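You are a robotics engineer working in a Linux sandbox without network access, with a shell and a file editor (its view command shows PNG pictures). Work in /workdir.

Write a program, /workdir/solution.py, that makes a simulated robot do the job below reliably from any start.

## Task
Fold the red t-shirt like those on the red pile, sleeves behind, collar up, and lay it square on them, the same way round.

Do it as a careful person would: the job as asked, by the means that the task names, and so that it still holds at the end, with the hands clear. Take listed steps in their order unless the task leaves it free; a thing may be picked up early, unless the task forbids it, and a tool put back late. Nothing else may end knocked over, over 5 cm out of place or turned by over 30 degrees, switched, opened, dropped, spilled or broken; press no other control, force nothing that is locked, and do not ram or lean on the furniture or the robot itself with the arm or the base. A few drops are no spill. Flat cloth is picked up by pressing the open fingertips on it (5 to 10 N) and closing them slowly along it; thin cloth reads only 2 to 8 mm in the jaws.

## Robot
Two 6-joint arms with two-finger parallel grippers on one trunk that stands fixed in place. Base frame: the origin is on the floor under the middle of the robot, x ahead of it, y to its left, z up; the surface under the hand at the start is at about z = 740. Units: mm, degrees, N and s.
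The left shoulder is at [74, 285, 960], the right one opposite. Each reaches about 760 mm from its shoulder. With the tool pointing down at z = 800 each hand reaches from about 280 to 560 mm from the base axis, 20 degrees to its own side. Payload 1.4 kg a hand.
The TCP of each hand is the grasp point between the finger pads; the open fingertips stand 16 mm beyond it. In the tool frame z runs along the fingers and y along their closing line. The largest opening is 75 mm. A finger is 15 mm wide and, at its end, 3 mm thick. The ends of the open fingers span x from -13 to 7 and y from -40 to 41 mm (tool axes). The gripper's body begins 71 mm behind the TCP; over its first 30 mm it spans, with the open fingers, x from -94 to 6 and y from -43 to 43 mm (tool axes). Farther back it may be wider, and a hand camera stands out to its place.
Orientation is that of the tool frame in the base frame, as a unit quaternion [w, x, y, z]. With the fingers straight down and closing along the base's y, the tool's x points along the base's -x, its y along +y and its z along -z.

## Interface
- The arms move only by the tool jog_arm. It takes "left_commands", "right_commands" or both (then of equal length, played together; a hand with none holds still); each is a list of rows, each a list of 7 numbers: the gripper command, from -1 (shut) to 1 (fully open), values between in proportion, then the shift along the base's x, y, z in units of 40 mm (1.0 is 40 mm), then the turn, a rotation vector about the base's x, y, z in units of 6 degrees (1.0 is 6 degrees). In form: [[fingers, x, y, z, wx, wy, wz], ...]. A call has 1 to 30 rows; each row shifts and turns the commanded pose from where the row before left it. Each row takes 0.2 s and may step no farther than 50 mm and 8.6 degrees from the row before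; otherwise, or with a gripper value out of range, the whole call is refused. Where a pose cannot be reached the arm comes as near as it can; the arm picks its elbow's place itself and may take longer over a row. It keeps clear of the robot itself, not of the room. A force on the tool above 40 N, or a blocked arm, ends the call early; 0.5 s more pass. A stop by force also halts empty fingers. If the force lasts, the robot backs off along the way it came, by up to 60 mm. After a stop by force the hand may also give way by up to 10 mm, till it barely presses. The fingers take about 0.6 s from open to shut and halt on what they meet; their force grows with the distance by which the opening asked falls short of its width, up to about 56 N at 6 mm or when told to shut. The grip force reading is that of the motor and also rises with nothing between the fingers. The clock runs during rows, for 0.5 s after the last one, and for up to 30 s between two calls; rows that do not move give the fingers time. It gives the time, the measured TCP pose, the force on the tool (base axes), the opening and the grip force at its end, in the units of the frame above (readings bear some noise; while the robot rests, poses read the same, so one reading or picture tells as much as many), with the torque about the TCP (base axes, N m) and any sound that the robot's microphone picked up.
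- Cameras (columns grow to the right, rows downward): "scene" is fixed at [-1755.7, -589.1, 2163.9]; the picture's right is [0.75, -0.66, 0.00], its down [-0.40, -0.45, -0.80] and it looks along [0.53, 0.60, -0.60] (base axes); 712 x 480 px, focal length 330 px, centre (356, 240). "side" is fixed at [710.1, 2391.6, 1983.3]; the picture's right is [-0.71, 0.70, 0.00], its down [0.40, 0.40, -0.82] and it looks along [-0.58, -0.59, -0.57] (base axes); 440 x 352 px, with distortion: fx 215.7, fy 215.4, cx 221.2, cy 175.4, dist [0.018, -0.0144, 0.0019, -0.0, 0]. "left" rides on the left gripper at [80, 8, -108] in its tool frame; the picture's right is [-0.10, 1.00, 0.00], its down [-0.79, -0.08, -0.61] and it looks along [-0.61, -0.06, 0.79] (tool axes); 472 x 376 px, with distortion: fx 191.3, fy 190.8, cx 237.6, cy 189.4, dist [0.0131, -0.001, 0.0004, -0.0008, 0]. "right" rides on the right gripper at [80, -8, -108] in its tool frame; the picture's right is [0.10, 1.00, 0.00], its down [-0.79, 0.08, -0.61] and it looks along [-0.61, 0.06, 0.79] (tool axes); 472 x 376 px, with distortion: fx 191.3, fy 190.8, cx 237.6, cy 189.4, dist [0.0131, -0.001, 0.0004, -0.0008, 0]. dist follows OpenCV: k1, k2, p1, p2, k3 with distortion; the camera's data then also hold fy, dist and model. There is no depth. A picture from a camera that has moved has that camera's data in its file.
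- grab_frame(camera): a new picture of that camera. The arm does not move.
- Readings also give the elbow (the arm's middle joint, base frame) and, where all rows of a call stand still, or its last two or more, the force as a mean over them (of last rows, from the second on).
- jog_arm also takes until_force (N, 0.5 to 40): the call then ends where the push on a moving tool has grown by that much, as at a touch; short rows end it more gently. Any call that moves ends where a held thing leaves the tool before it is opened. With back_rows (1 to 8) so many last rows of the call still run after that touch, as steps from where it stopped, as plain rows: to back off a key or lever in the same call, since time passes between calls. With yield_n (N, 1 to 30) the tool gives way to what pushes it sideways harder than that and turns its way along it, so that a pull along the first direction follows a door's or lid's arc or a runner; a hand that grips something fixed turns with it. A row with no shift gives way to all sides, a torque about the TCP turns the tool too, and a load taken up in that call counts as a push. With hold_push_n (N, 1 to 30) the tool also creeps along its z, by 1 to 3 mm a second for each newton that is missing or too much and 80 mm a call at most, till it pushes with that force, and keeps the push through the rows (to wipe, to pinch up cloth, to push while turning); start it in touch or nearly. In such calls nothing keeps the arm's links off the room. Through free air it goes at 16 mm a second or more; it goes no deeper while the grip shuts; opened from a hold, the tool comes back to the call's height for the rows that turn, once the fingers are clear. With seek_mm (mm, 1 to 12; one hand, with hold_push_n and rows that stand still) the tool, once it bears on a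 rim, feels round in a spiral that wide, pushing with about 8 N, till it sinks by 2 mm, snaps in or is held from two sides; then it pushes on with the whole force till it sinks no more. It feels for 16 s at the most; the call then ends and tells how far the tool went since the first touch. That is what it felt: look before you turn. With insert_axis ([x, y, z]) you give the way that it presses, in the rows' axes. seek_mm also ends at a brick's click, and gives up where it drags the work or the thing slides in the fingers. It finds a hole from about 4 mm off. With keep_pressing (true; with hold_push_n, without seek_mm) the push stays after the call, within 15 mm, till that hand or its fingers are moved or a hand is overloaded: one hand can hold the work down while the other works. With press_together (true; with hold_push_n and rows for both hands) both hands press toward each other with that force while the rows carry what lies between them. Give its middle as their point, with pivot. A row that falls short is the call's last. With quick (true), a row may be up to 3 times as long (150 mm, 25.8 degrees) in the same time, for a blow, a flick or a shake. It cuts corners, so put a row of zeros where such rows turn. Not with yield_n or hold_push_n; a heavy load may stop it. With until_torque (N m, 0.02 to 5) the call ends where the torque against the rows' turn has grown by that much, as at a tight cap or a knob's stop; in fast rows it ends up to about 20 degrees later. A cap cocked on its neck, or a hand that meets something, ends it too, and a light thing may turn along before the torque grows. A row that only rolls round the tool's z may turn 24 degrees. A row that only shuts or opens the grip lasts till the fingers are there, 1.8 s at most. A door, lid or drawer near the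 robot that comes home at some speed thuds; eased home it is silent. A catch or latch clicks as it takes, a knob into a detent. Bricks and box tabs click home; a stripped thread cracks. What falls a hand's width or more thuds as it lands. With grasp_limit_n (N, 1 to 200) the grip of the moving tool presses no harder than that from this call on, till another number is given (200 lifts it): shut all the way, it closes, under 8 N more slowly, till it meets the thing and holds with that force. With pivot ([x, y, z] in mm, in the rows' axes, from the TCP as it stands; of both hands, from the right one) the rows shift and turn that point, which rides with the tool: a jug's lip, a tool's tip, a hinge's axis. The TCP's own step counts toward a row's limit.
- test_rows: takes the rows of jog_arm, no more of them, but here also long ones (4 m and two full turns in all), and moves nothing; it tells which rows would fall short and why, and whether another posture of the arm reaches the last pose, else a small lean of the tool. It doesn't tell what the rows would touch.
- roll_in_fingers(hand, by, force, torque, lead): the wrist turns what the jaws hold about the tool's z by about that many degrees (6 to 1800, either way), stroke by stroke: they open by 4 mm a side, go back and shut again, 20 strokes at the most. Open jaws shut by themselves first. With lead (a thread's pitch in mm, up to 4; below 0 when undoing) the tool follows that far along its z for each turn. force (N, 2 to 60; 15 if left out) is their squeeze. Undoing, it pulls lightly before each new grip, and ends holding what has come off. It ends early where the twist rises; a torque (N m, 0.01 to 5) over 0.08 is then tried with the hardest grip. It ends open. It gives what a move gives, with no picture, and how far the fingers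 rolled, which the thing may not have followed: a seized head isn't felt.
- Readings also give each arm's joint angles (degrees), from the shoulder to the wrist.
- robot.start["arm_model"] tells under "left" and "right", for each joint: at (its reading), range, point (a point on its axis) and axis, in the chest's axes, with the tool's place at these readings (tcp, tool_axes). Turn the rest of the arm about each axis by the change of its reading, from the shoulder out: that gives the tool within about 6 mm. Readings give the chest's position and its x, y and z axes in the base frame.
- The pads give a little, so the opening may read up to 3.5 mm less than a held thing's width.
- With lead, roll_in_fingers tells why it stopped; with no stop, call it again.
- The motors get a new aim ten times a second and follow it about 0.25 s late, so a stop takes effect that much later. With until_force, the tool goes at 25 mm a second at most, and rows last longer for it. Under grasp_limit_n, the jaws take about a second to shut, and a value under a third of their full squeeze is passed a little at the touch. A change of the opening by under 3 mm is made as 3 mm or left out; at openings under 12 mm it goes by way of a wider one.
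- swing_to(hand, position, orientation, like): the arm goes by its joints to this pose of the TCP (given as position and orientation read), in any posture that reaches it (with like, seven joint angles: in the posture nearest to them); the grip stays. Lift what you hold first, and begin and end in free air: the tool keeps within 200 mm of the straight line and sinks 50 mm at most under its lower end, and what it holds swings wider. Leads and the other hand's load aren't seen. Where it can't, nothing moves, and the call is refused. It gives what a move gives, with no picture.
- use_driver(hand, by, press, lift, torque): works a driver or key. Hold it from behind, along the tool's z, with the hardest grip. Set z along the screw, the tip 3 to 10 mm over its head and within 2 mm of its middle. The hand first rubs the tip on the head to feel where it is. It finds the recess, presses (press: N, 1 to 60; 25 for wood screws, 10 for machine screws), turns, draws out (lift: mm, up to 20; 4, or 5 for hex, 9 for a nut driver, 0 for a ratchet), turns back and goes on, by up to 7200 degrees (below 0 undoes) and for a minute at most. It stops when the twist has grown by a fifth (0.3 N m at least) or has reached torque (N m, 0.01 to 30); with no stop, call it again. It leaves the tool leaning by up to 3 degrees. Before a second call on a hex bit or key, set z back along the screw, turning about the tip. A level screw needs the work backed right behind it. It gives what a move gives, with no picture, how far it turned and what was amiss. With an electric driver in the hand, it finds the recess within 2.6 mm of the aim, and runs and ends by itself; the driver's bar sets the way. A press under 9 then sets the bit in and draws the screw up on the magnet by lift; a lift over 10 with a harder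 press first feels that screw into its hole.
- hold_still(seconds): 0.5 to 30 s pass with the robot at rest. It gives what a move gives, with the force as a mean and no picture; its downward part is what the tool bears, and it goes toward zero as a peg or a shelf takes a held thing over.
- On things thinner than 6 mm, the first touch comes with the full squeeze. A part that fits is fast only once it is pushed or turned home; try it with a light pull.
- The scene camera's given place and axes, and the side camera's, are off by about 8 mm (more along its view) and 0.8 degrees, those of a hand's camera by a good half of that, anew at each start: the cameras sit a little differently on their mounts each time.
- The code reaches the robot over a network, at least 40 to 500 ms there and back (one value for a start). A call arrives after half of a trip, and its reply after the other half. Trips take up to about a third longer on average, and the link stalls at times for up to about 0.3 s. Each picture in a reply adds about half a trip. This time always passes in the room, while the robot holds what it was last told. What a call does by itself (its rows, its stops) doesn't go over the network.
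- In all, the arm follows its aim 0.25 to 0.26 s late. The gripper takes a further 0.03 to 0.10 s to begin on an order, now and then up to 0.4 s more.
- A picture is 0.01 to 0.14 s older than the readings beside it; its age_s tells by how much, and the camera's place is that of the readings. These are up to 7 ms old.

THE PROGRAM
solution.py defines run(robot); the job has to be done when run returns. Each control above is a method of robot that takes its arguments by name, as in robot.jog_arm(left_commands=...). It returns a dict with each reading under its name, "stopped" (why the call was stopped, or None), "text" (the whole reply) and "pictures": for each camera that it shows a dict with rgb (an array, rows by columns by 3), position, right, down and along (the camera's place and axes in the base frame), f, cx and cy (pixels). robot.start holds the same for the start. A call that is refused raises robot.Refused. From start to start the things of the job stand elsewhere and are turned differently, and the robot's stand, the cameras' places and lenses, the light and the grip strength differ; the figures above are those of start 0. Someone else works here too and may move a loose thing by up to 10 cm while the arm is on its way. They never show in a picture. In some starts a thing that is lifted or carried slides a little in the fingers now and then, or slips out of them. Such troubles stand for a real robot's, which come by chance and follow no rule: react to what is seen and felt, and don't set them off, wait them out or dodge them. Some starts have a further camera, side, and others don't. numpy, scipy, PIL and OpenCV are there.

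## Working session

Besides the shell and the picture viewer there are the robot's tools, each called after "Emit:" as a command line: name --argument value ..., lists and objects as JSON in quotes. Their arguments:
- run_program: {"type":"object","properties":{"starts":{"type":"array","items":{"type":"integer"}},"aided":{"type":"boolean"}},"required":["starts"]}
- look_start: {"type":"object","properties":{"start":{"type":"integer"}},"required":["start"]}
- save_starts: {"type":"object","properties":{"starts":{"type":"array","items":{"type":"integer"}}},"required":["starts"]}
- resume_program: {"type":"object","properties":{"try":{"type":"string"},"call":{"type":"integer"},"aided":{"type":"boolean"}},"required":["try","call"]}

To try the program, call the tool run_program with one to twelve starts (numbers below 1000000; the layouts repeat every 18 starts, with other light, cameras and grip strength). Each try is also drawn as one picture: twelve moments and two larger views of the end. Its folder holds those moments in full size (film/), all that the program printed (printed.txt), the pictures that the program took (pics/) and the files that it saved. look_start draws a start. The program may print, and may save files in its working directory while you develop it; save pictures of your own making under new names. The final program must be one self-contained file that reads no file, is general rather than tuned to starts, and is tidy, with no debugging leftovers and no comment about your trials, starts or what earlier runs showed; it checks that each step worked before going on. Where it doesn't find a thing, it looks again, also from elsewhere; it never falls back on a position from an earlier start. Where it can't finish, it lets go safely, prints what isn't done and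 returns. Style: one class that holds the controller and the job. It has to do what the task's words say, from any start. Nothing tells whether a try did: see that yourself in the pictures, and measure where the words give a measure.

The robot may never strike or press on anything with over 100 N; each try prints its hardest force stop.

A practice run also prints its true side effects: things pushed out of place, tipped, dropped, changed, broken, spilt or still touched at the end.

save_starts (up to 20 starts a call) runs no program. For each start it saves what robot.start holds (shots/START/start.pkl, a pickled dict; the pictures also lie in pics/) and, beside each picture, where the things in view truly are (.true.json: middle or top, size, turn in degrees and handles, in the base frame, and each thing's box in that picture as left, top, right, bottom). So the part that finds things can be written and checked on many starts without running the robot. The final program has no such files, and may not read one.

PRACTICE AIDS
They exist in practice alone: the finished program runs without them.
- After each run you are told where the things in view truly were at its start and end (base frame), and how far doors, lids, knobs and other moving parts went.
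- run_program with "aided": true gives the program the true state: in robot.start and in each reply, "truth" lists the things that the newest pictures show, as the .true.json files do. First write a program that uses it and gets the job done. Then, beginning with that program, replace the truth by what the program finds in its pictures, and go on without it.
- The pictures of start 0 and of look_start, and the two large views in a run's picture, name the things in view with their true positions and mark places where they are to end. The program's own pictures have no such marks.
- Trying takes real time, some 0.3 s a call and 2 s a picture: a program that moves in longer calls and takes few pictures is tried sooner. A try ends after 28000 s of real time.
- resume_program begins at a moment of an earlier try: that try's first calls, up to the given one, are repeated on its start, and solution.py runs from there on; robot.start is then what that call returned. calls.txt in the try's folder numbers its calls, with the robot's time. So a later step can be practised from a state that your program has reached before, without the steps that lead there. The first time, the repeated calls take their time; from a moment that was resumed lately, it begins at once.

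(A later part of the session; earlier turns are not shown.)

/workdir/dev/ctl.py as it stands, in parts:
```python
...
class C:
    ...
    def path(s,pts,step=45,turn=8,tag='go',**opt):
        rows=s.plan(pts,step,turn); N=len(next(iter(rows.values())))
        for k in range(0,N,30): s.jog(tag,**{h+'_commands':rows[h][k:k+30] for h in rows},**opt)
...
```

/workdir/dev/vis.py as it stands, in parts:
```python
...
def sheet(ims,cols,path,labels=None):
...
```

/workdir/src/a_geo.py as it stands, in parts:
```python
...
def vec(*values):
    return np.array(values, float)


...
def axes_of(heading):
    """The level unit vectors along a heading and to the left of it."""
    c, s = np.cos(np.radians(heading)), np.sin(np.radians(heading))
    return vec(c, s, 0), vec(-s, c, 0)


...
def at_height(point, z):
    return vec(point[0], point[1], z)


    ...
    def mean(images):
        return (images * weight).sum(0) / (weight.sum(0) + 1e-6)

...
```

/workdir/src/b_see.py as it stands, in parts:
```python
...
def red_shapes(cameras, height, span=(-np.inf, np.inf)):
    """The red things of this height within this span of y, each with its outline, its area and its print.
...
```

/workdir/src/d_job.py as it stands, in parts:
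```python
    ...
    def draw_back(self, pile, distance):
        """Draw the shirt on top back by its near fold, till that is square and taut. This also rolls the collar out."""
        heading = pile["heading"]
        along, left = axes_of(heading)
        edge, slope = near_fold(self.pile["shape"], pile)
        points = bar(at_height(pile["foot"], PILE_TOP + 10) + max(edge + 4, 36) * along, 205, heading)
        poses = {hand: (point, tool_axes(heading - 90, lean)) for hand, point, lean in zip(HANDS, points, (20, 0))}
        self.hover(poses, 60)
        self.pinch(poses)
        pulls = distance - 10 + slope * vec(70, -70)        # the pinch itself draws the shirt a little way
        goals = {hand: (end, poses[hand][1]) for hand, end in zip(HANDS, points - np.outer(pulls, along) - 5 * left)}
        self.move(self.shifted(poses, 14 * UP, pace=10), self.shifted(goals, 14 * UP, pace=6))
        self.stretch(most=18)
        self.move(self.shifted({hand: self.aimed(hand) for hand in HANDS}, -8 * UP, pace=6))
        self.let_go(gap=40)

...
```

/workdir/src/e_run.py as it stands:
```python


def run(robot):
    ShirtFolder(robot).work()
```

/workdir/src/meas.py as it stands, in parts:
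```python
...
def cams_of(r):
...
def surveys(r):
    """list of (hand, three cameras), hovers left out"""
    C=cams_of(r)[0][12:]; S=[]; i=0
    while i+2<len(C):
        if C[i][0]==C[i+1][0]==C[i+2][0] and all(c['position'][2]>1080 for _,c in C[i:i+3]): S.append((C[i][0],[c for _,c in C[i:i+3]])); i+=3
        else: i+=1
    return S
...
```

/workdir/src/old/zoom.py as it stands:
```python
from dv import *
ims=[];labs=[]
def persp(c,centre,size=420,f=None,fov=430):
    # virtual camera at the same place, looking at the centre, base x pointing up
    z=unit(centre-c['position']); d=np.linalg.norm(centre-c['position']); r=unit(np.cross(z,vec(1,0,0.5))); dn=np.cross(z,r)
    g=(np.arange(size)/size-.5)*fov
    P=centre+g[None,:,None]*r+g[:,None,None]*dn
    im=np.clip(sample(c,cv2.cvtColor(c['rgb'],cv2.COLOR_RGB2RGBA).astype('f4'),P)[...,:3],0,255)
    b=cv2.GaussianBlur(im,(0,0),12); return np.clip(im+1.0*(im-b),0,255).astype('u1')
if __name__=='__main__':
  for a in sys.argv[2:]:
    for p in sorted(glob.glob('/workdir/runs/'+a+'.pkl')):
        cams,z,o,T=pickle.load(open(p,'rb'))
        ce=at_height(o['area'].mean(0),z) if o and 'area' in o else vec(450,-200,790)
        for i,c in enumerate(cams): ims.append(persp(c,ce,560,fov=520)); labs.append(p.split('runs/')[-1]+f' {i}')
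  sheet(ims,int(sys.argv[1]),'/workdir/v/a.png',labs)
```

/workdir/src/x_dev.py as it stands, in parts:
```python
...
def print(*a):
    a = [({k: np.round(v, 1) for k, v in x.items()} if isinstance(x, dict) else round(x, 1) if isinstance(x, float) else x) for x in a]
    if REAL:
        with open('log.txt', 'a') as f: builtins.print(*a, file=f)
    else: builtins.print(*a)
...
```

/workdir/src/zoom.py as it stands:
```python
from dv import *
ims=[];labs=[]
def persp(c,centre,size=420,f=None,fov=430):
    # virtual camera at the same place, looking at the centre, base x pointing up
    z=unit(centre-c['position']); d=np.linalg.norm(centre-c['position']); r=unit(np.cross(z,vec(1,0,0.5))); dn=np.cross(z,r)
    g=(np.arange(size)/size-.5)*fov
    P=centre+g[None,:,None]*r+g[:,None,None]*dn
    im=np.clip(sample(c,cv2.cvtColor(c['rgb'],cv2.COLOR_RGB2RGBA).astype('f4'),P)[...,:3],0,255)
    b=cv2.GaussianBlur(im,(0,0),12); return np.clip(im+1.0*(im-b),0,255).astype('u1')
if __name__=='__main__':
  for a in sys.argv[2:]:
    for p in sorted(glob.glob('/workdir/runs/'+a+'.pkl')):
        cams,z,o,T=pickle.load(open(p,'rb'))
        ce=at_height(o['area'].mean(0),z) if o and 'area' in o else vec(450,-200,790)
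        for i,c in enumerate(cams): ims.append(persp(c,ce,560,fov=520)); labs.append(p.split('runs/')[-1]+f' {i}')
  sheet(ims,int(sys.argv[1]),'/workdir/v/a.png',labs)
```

View /workdir/v/a.png

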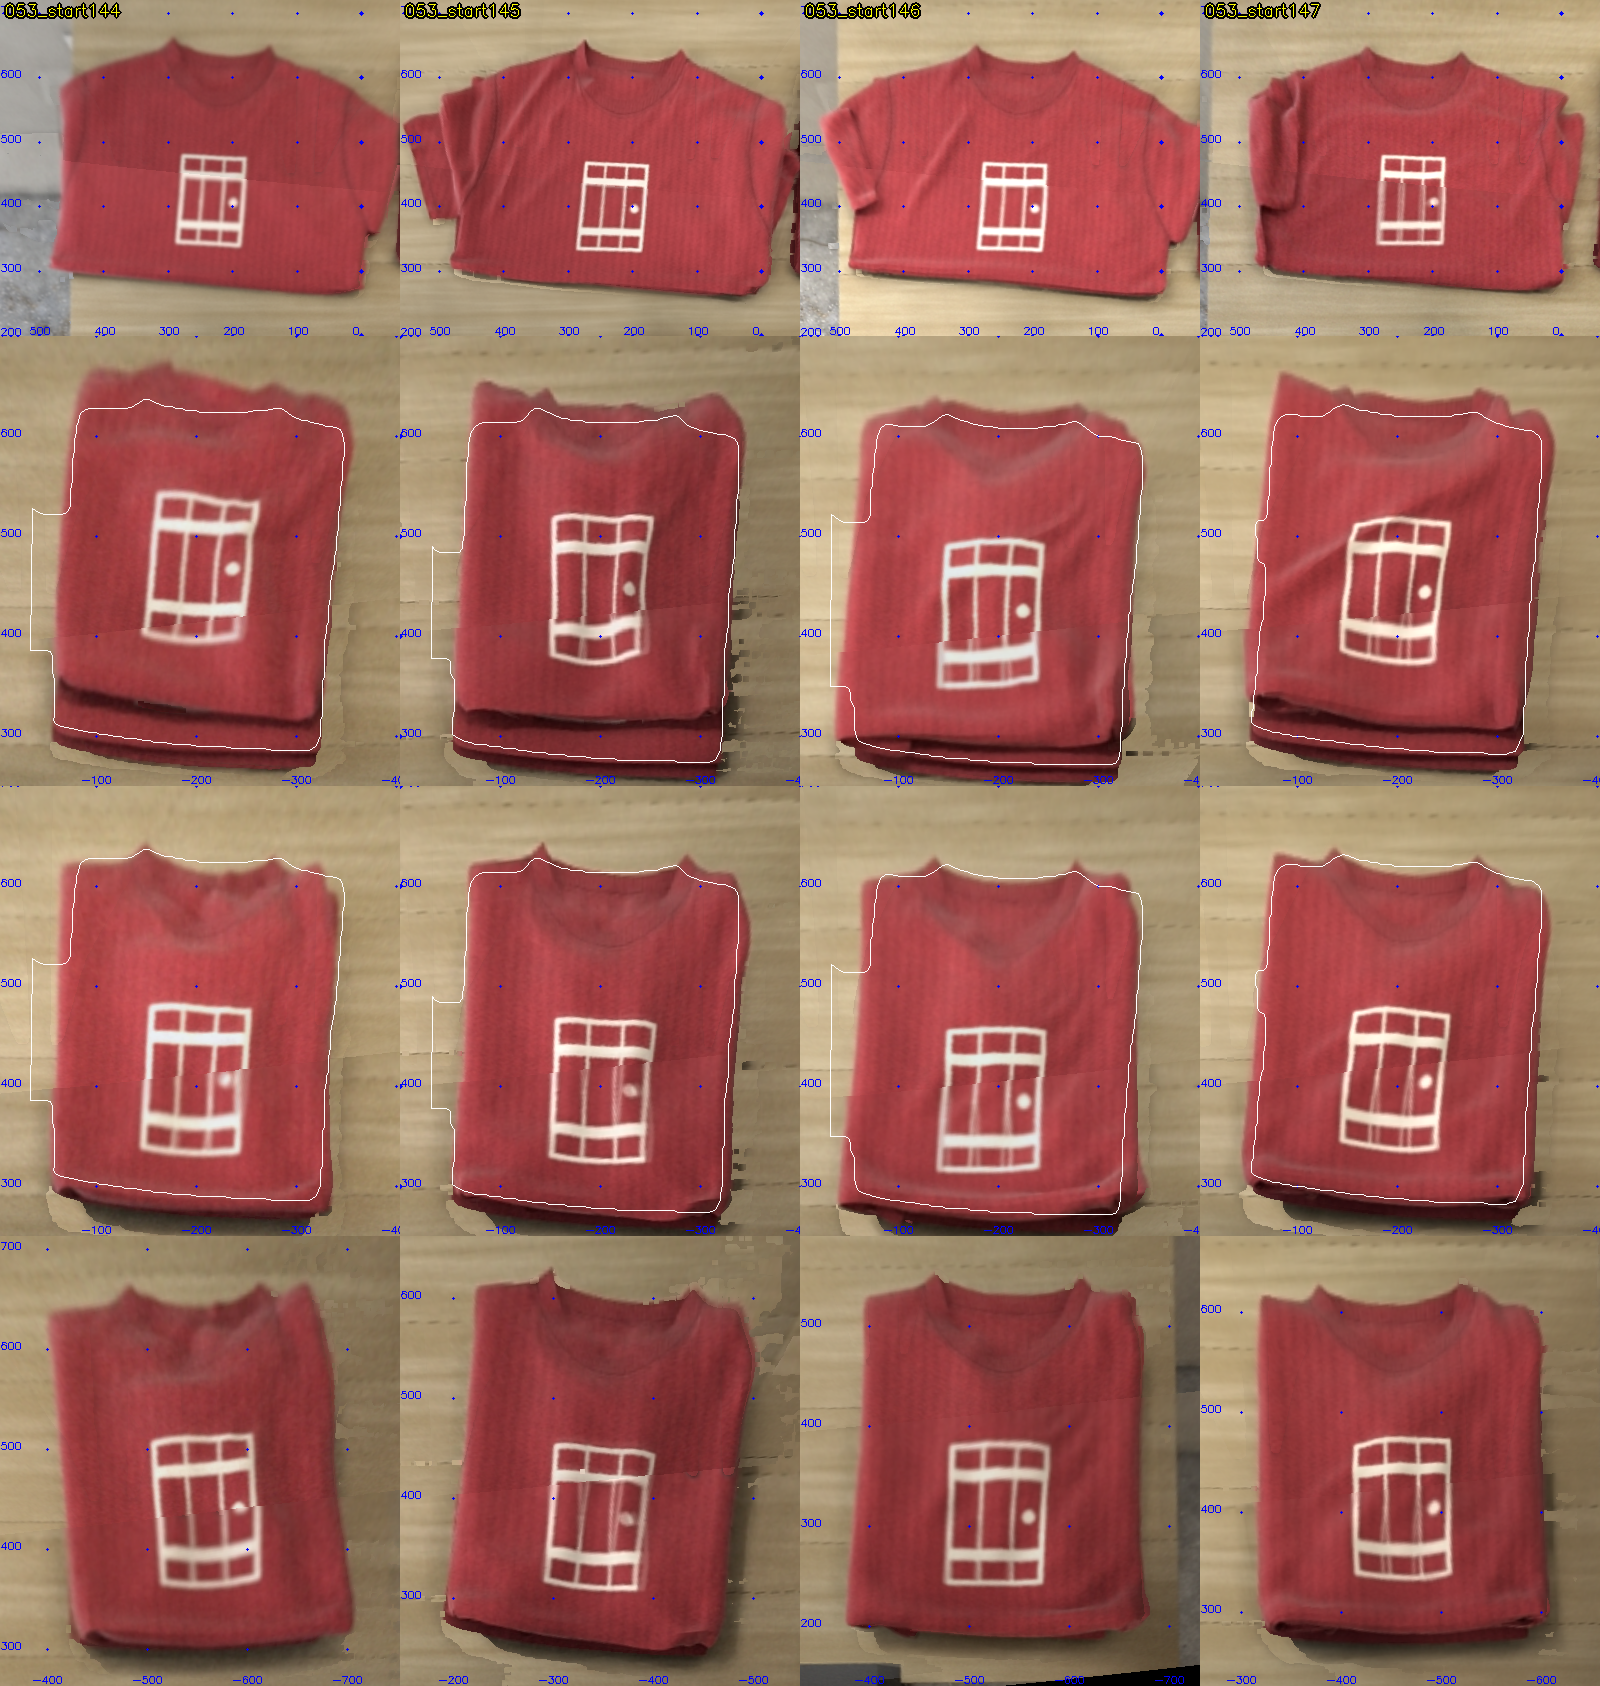

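```bash
cd /workdir/src; mkdir -p old/v52; cp a_geo.py b_see.py c_ctl.py d_job.py e_run.py old/v52/; python3 - <<'E'
def sub(f,a,b):
    s=open(f).read(); assert s.count(a)==1,(f,a,s.count(a)); open(f,'w').write(s.replace(a,b))
sub('d_job.py','pulls = distance - 10 + slope * vec(70, -70)        # the pinch itself draws the shirt a little way',
 'pulls = distance - 14 + slope * vec(70, -70)        # pinching and stretching also draw the shirt a little way')
sub('d_job.py','points - np.outer(pulls, along) - 5 * left)}','points - np.outer(pulls, along))}')
sub('d_job.py','''        heading = pile["heading"]
        along, left = axes_of(heading)
        edge, slope''','''        heading = pile["heading"]
        along = axes_of(heading)[0]
        edge, slope''')
E
sh /workdir/mkfinal; python3 undefined.py; awk 'length>120' ../solution.py; diff ../solution.py old/solution_052.py; cp ../solution.py old/solution_054.py; python3 -c "import ast;ast.parse(open('/workdir/solution.py').read())"; grep -n "def draw_back" -A17 ../solution.py
```

```text
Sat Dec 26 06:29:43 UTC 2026
unused local turn in corrected
unused local points in white_balance
unused local grain_weight in fit_errors
unused local points in fit_errors
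unused local values in fit_errors
unused local weights in fit_errors
unused local rays in fit_errors
unused local along in evenly
unused local by in shifted
unused local hands in move
unused local hand in survey
unused local least in pinch
unused local sweep in let_go
unused local by in let_go
unused local ends in spread_out
unused local lengths in spread_out
unused local ends in fold_hem
unused local leads in pushing_poses
unused local contact in push
unused local low in fold_onto_pile
unused globals {'run'}
missing attrs set()
unused {'work', '__init__'}
1005c1005
<         along = axes_of(heading)[0]
---
>         along, left = axes_of(heading)
1011,1012c1011,1012
<         pulls = distance - 14 + slope * vec(70, -70)        # pinching and stretching also draw the shirt a little way
<         goals = {hand: (end, poses[hand][1]) for hand, end in zip(HANDS, points - np.outer(pulls, along))}
---
>         pulls = distance - 10 + slope * vec(70, -70)        # the pinch itself draws the shirt a little way
>         goals = {hand: (end, poses[hand][1]) for hand, end in zip(HANDS, points - np.outer(pulls, along) - 5 * left)}
1002:    def draw_back(self, pile, distance):
1003-        """Draw the shirt on top back by its near fold, till that is square and taut. This also rolls the collar out."""
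1004-        heading = pile["heading"]
1005-        along = axes_of(heading)[0]
1006-        edge, slope = near_fold(self.pile["shape"], pile)
1007-        points = bar(at_height(pile["foot"], PILE_TOP + 10) + max(edge + 4, 36) * along, 205, heading)
1008-        poses = {hand: (point, tool_axes(heading - 90, lean)) for hand, point, lean in zip(HANDS, points, (20, 0))}
1009-        self.hover(poses, 60)
1010-        self.pinch(poses)
1011-        pulls = distance - 14 + slope * vec(70, -70)        # pinching and stretching also draw the shirt a little way
1012-        goals = {hand: (end, poses[hand][1]) for hand, end in zip(HANDS, points - np.outer(pulls, along))}
1013-        self.move(self.shifted(poses, 14 * UP, pace=10), self.shifted(goals, 14 * UP, pace=6))
1014-        self.stretch(most=18)
1015-        self.move(self.shifted({hand: self.aimed(hand) for hand in HANDS}, -8 * UP, pace=6))
1016-        self.let_go(gap=40)
1017-
1018-    # ---- the job
1019-
```

Emit:
run_program --starts '[148,149,150,151]'

```text
start 148: the program ran to its end; ended at 372 s after 187 calls; force stops 0; side effects: none; picture: runs/054_start148/film.png
truly, at the start (base frame, mm): red t-shirt middle [418.0, -73.0, 756.0], its own corners (two of the hem, then the upper outer ends) [[475.0, 313.0, 743.0], [561.0, -46.0, 742.0], [541.0, -174.0, 741.0], [461.0, -233.0, 741.0]], the middle of its top edge [246.0, -242.0, 746.0], 33% lying open; folded red t-shirt middle [417.0, -497.0, 769.0], turned -99.0 degrees; folded red t-shirt middle [421.0, -495.0, 749.0], turned -102.0 degrees
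truly, at the end (base frame, mm): red t-shirt middle [400.0, -478.0, 792.0], its own corners (two of the hem, then the upper outer ends) [[525.0, -479.0, 781.0], [515.0, -556.0, 790.0], [467.0, -451.0, 792.0], [478.0, -512.0, 780.0]], the middle of its top edge [572.0, -497.0, 781.0], 27% lying open; folded red t-shirt middle [428.0, -483.0, 769.0], turned -100.0 degrees; folded red t-shirt middle [430.0, -487.0, 749.0], turned -100.0 degrees

start 149: the program ran to its end; ended at 445 s after 199 calls; force stops 0; side effects: none; picture: runs/054_start149/film.png
truly, at the start (base frame, mm): red t-shirt middle [408.0, -116.0, 756.0], its own corners (two of the hem, then the upper outer ends) [[370.0, 272.0, 743.0], [540.0, -55.0, 742.0], [551.0, -184.0, 741.0], [488.0, -261.0, 741.0]], the middle of its top edge [281.0, -321.0, 746.0], 33% lying open; folded red t-shirt middle [413.0, -582.0, 769.0], turned -82.0 degrees; folded red t-shirt middle [416.0, -570.0, 749.0], turned -84.0 degrees
truly, at the end (base frame, mm): red t-shirt middle [402.0, -582.0, 792.0], its own corners (two of the hem, then the upper outer ends) [[529.0, -533.0, 781.0], [520.0, -614.0, 785.0], [453.0, -547.0, 785.0], [473.0, -619.0, 780.0]], the middle of its top edge [585.0, -559.0, 781.0], 29% lying open; folded red t-shirt middle [431.0, -571.0, 769.0], turned -82.0 degrees; folded red t-shirt middle [431.0, -565.0, 749.0], turned -82.0 degrees

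start 150: the program ran to its end; ended at 341 s after 171 calls; force stops 0; side effects: none; picture: runs/054_start150/film.png
truly, at the start (base frame, mm): red t-shirt middle [451.0, 92.0, 756.0], its own corners (two of the hem, then the upper outer ends) [[417.0, 480.0, 743.0], [584.0, 152.0, 742.0], [594.0, 23.0, 741.0], [530.0, -53.0, 741.0]], the middle of its top edge [323.0, -112.0, 746.0], 33% lying open; folded red t-shirt middle [510.0, -426.0, 769.0], turned -85.0 degrees; folded red t-shirt middle [514.0, -417.0, 749.0], turned -87.0 degrees
truly, at the end (base frame, mm): red t-shirt middle [497.0, -420.0, 791.0], its own corners (two of the hem, then the upper outer ends) [[628.0, -404.0, 783.0], [600.0, -453.0, 791.0], [544.0, -365.0, 795.0], [599.0, -455.0, 780.0]], the middle of its top edge [680.0, -394.0, 781.0], 28% lying open; folded red t-shirt middle [521.0, -415.0, 769.0], turned -84.0 degrees; folded red t-shirt middle [524.0, -408.0, 749.0], turned -86.0 degrees

start 151: the program ran to its end; ended at 388 s after 187 calls; force stops 0; side effects: none; picture: runs/054_start151/film.png
truly, at the start (base frame, mm): red t-shirt middle [462.0, 115.0, 756.0], its own corners (two of the hem, then the upper outer ends) [[461.0, 505.0, 743.0], [600.0, 163.0, 742.0], [599.0, 34.0, 741.0], [529.0, -36.0, 741.0]], the middle of its top edge [317.0, -78.0, 746.0], 33% lying open; folded red t-shirt middle [477.0, -374.0, 769.0], turned -85.0 degrees; folded red t-shirt middle [480.0, -365.0, 749.0], turned -87.0 degrees
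truly, at the end (base frame, mm): red t-shirt middle [474.0, -357.0, 791.0], its own corners (two of the hem, then the upper outer ends) [[584.0, -323.0, 793.0], [557.0, -409.0, 792.0], [530.0, -309.0, 792.0], [569.0, -350.0, 781.0]], the middle of its top edge [663.0, -349.0, 781.0], 29% lying open; folded red t-shirt middle [487.0, -360.0, 769.0], turned -85.0 degrees; folded red t-shirt middle [490.0, -354.0, 749.0], turned -86.0 degrees
```

```bash
cd /workdir/src; cat ../runs/054_start1*/printed.txt; python3 m2.py 054
```

```text
054_start148 pile [ 278.  -184.2] -4.4
    pile  205  210  214  219  222  134 | -133 -132 -133 -134 -135 -135 |  327  340  332  340  327 |  116    0  358
   after  134  133  138  140  139  138 | -133 -132 -132 -128 -132 -130 |  357  341  338  362  337 |  157    8  273 ahead 33 fold 32 -0
   after  137  137  138  139  139  138 | -137 -135 -134 -132 -131 -126 |  321  325  312  340  325 |  121    4  276 ahead 1 fold 4 7
054_start149 pile [ 286.7 -188.1] -4.9
    pile  210  214  219  225  228  134 | -134 -133 -134 -135 -135 -136 |  330  347  336  342  331 |  117    0  365
   after  131  137  136  136  135  135 | -135 -137 -138 -132 -135 -140 |  352  349  345  351  340 |  165    2  277 ahead 40 fold 40 0
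   after  137  137  135  135  137  136 | -143 -141 -139 -135 -138 -129 |  322  337  322  334  320 |  120   -1  281 ahead 1 fold 1 0
054_start150 pile [ 292.4 -193.4] -4.9
    pile  215  220  225  230  138  138 | -135 -135 -133 -134 -133 -133 |  324  341  332  342  330 |  115   -0  365
   after  132  129  128  129  128  128 | -135 -135 -132 -130 -129 -134 |  352  356  366  376  347 |  178    8  268 ahead 47 fold 44 19
   after  132  131  132  135  138  138 | -141 -135 -130 -125 -125 -122 |  328  342  324  339  316 |  122   11  279 ahead -2 fold -1 -0
054_start151 pile [ 291.9 -187.9] -5.1
    pile  210  215  220  225  134  135 | -135 -134 -134 -136 -135 -135 |  324  337  330  339  328 |  114    0  361
   after  131  140  143  145  144  140 | -135 -133 -131 -127 -131 -135 |  361  366  366  360  351 |  172    6  280 ahead 41 fold 36 10
   after  137  138  141  143  143  141 | -133 -131 -131 -127 -133 -129 |  351  361  332  346  319 |  125    6  276 ahead 4 fold 1 -7
```

View /workdir/v/a.png

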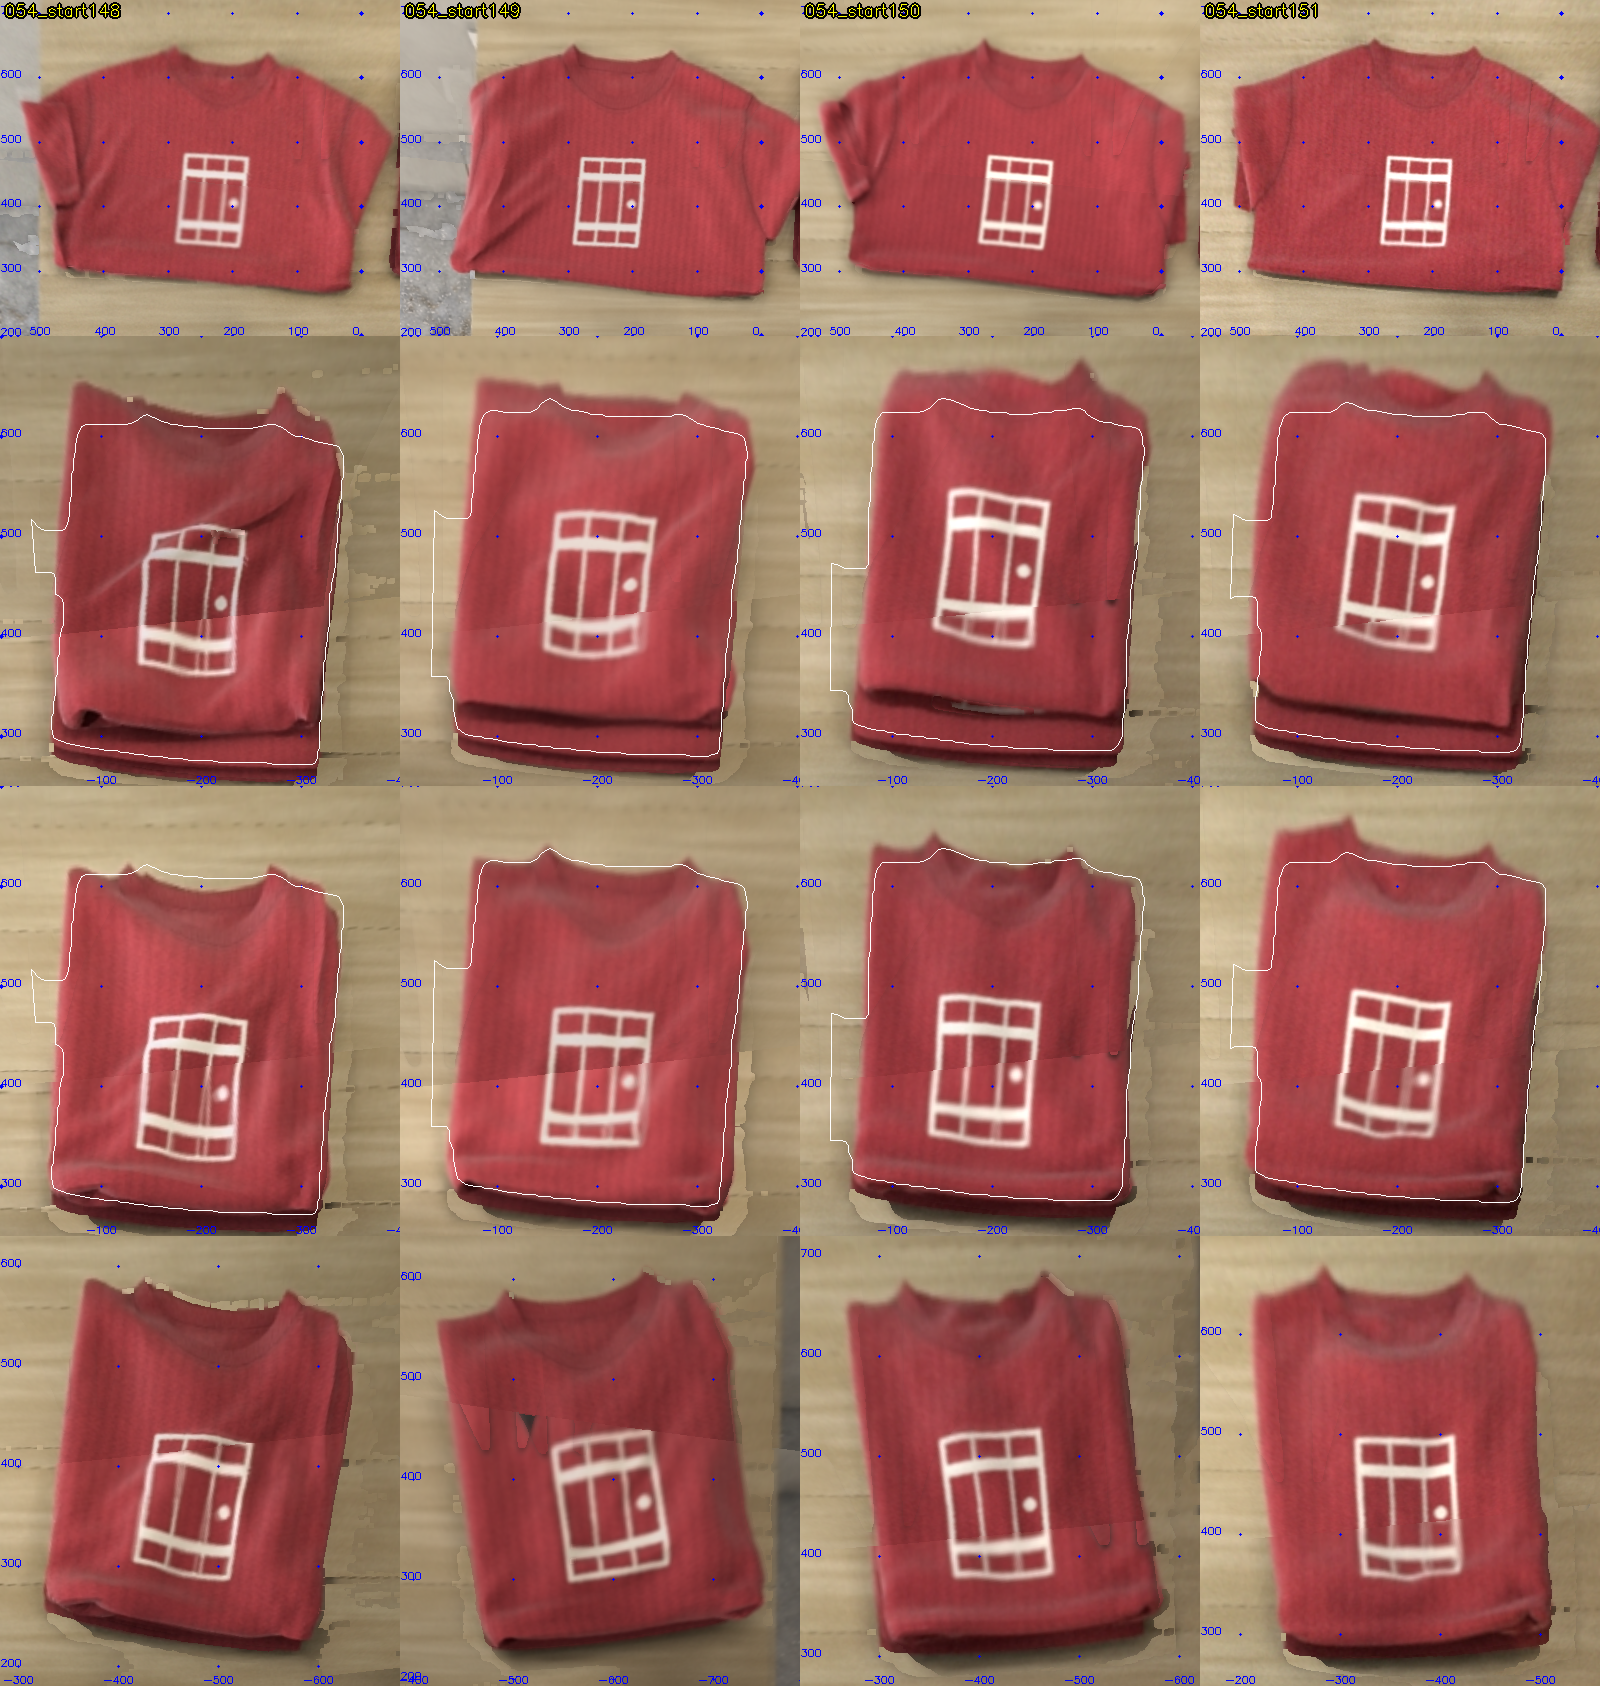

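```bash
cd /workdir/src; cat > endraw.py <<'E'
from meas import *
from zoom import persp
ims=[];labs=[]
for r in sorted(glob.glob('/workdir/runs/05[234]*'))[2:]:
    cams=surveys(r)[-1][1]; o=min(red_shapes(cams,792),key=middle_y); ce=at_height(o['area'].mean(0),792)
    for i in (0,2): ims.append(persp(cams[i],ce,400,fov=480)); labs.append(r[-3:]+f' view {i}')
sheet(ims,4,'/workdir/v/a.png',labs)
E
python3 endraw.py
```

```text
(no output)
```

View /workdir/v/a.png

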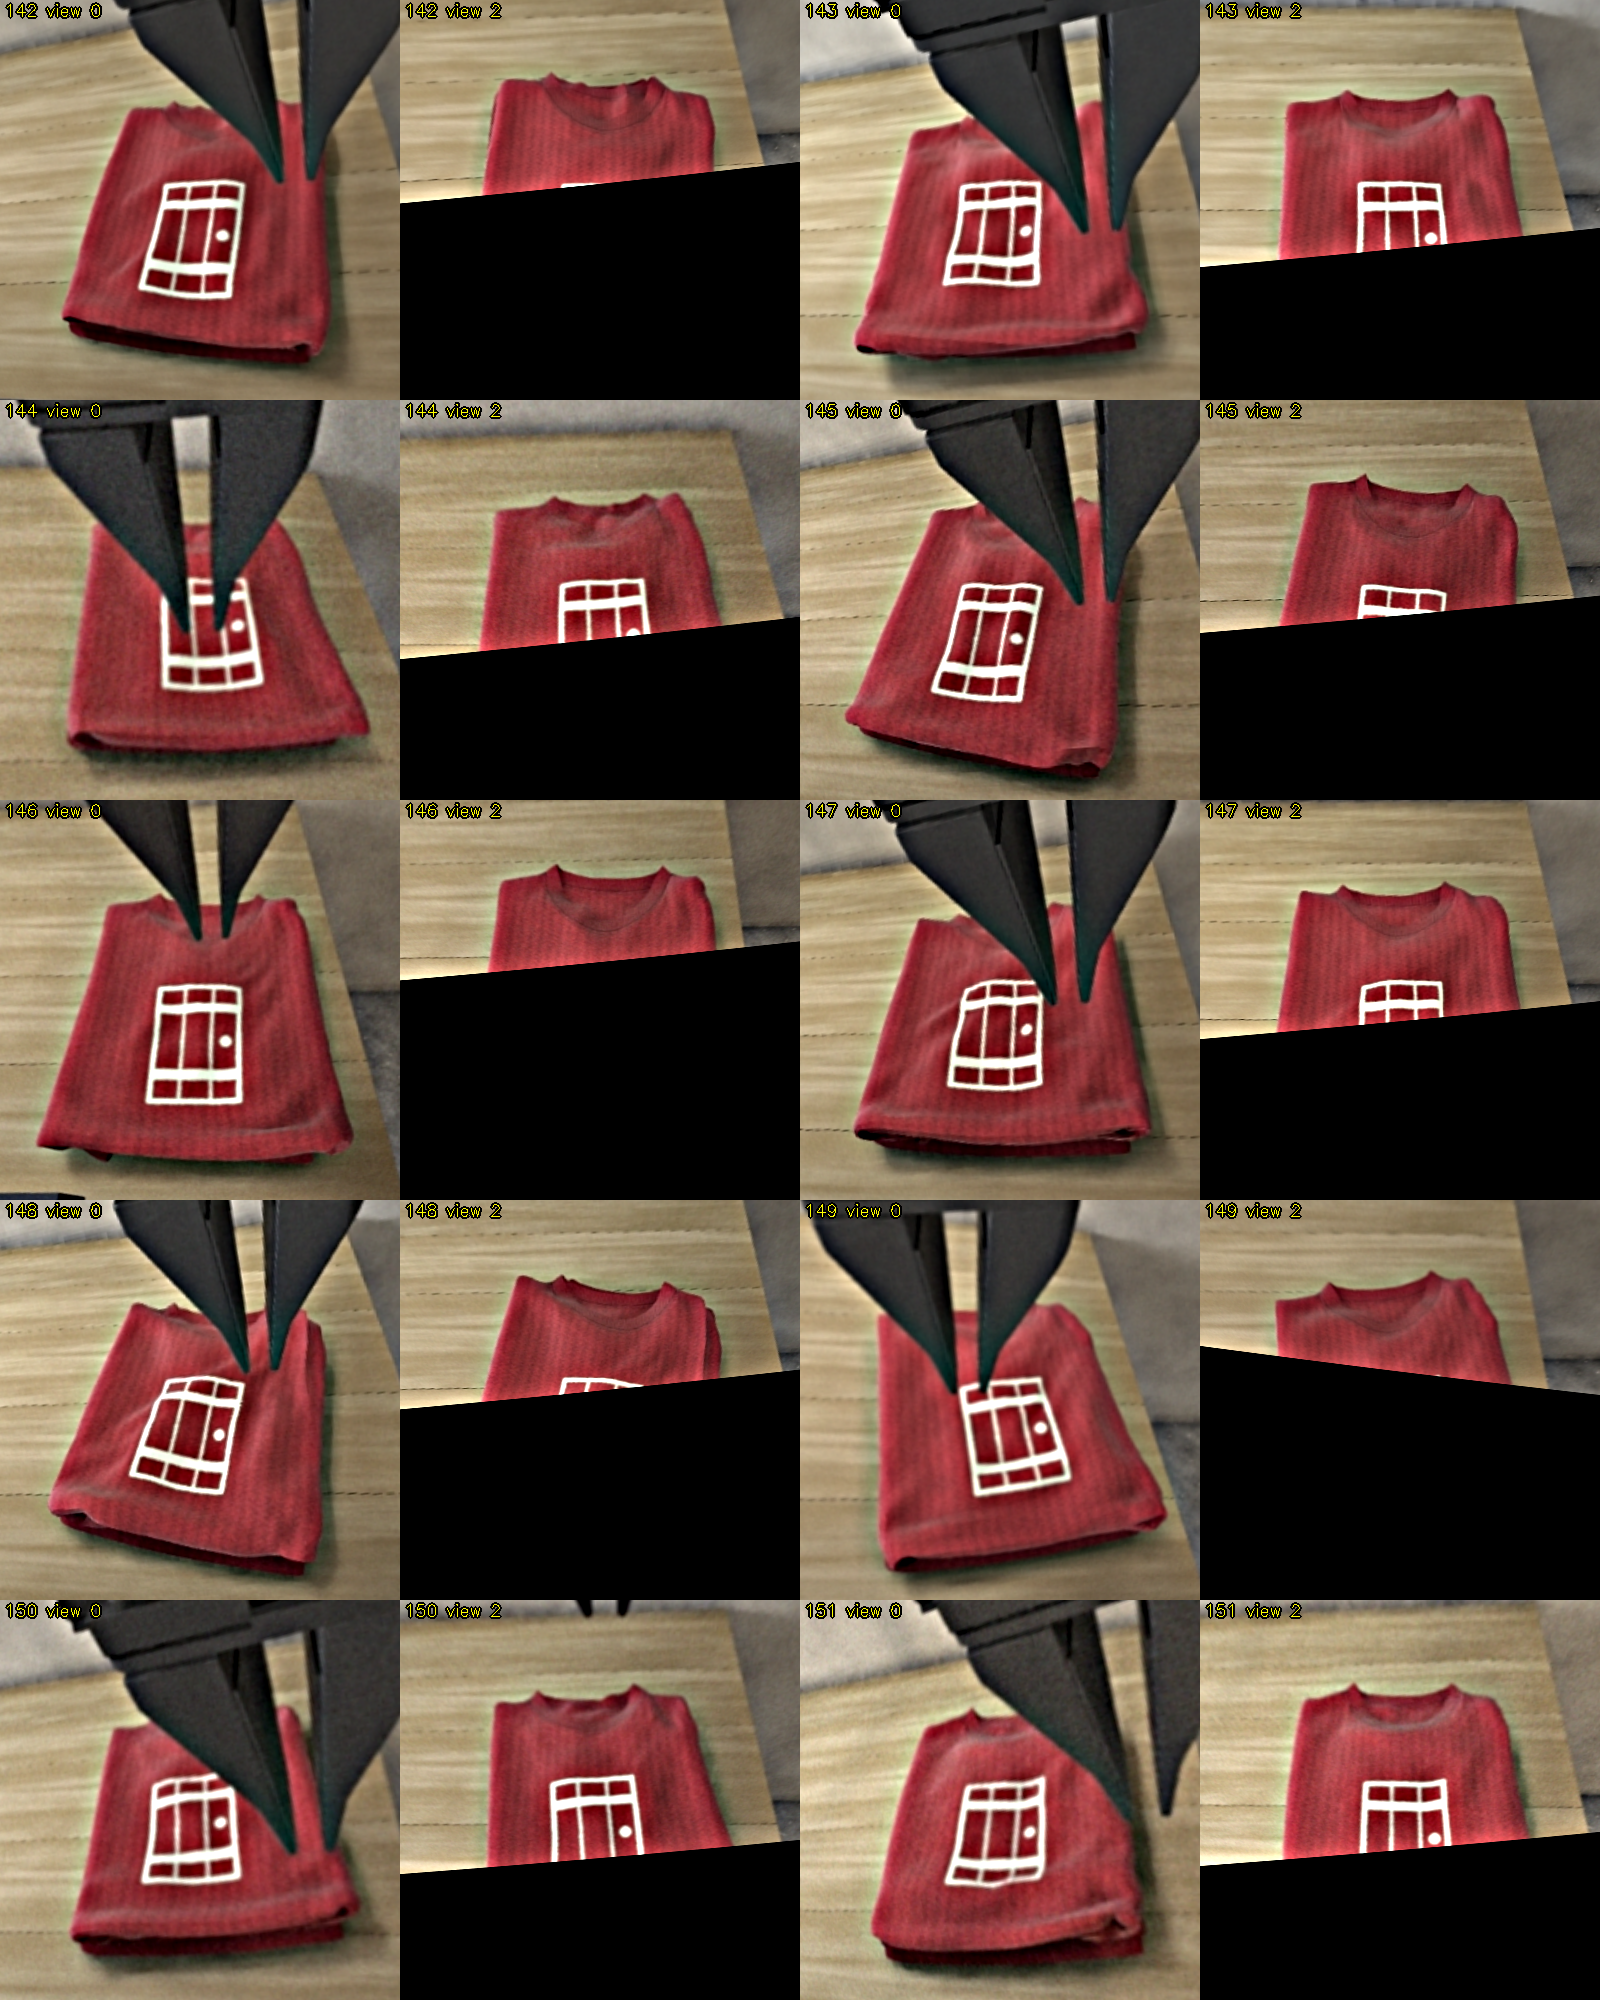

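```bash
cd /workdir/src; python3 - <<'E'
from meas import *
for r in sorted(glob.glob('/workdir/runs/05[234]*'))[2:]:
    C=cams_of(r)[0][12:]; S=surveys(r)
    print(os.path.basename(r), ' '.join(h[0] for h,_ in S), 'hover pics', len(C)-3*len(S), 'printed', repr(open(r+'/printed.txt').read()))
E
cd /workdir; cmp solution.py runs/054_start151/solution.py && echo "same as tested"; grep -nE "open\(|pickle|truth|^import|^from|print\(" solution.py; grep -c "^class " solution.py
```

```text
052_start142 l l r r r l r r r r hover pics 6 printed ''
052_start143 l l r r r l r r r hover pics 6 printed ''
053_start144 l l r r r r l r r r r r hover pics 6 printed ''
053_start145 l l r r l r r r hover pics 6 printed ''
053_start146 l l r r r r l r r r r r hover pics 6 printed ''
053_start147 l l l r r r l r r r r hover pics 8 printed ''
054_start148 l l r r r l r r r r r hover pics 6 printed ''
054_start149 l l r r r r l r r r r r hover pics 6 printed ''
054_start150 l l r r r l r r r r hover pics 6 printed ''
054_start151 l l r r r l r r r r r hover pics 6 printed ''
same as tested
10:import cv2
11:import numpy as np
12:from scipy import ndimage, stats
13:from scipy.spatial.transform import Rotation
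322:def shows_print(shape):
449:    if not shows_print(shape) or abs(box["heading"]) > 20:
499:    if not shows_print(shape):
859:        if top == PILE_TOP and shows_print(shape):
1072:            distance = lies_ahead(self.pile["shape"], pile) if shows_print(self.pile["shape"]) else 0
1102:                print(f"Not done: {goal} ({trouble}).")
1
```

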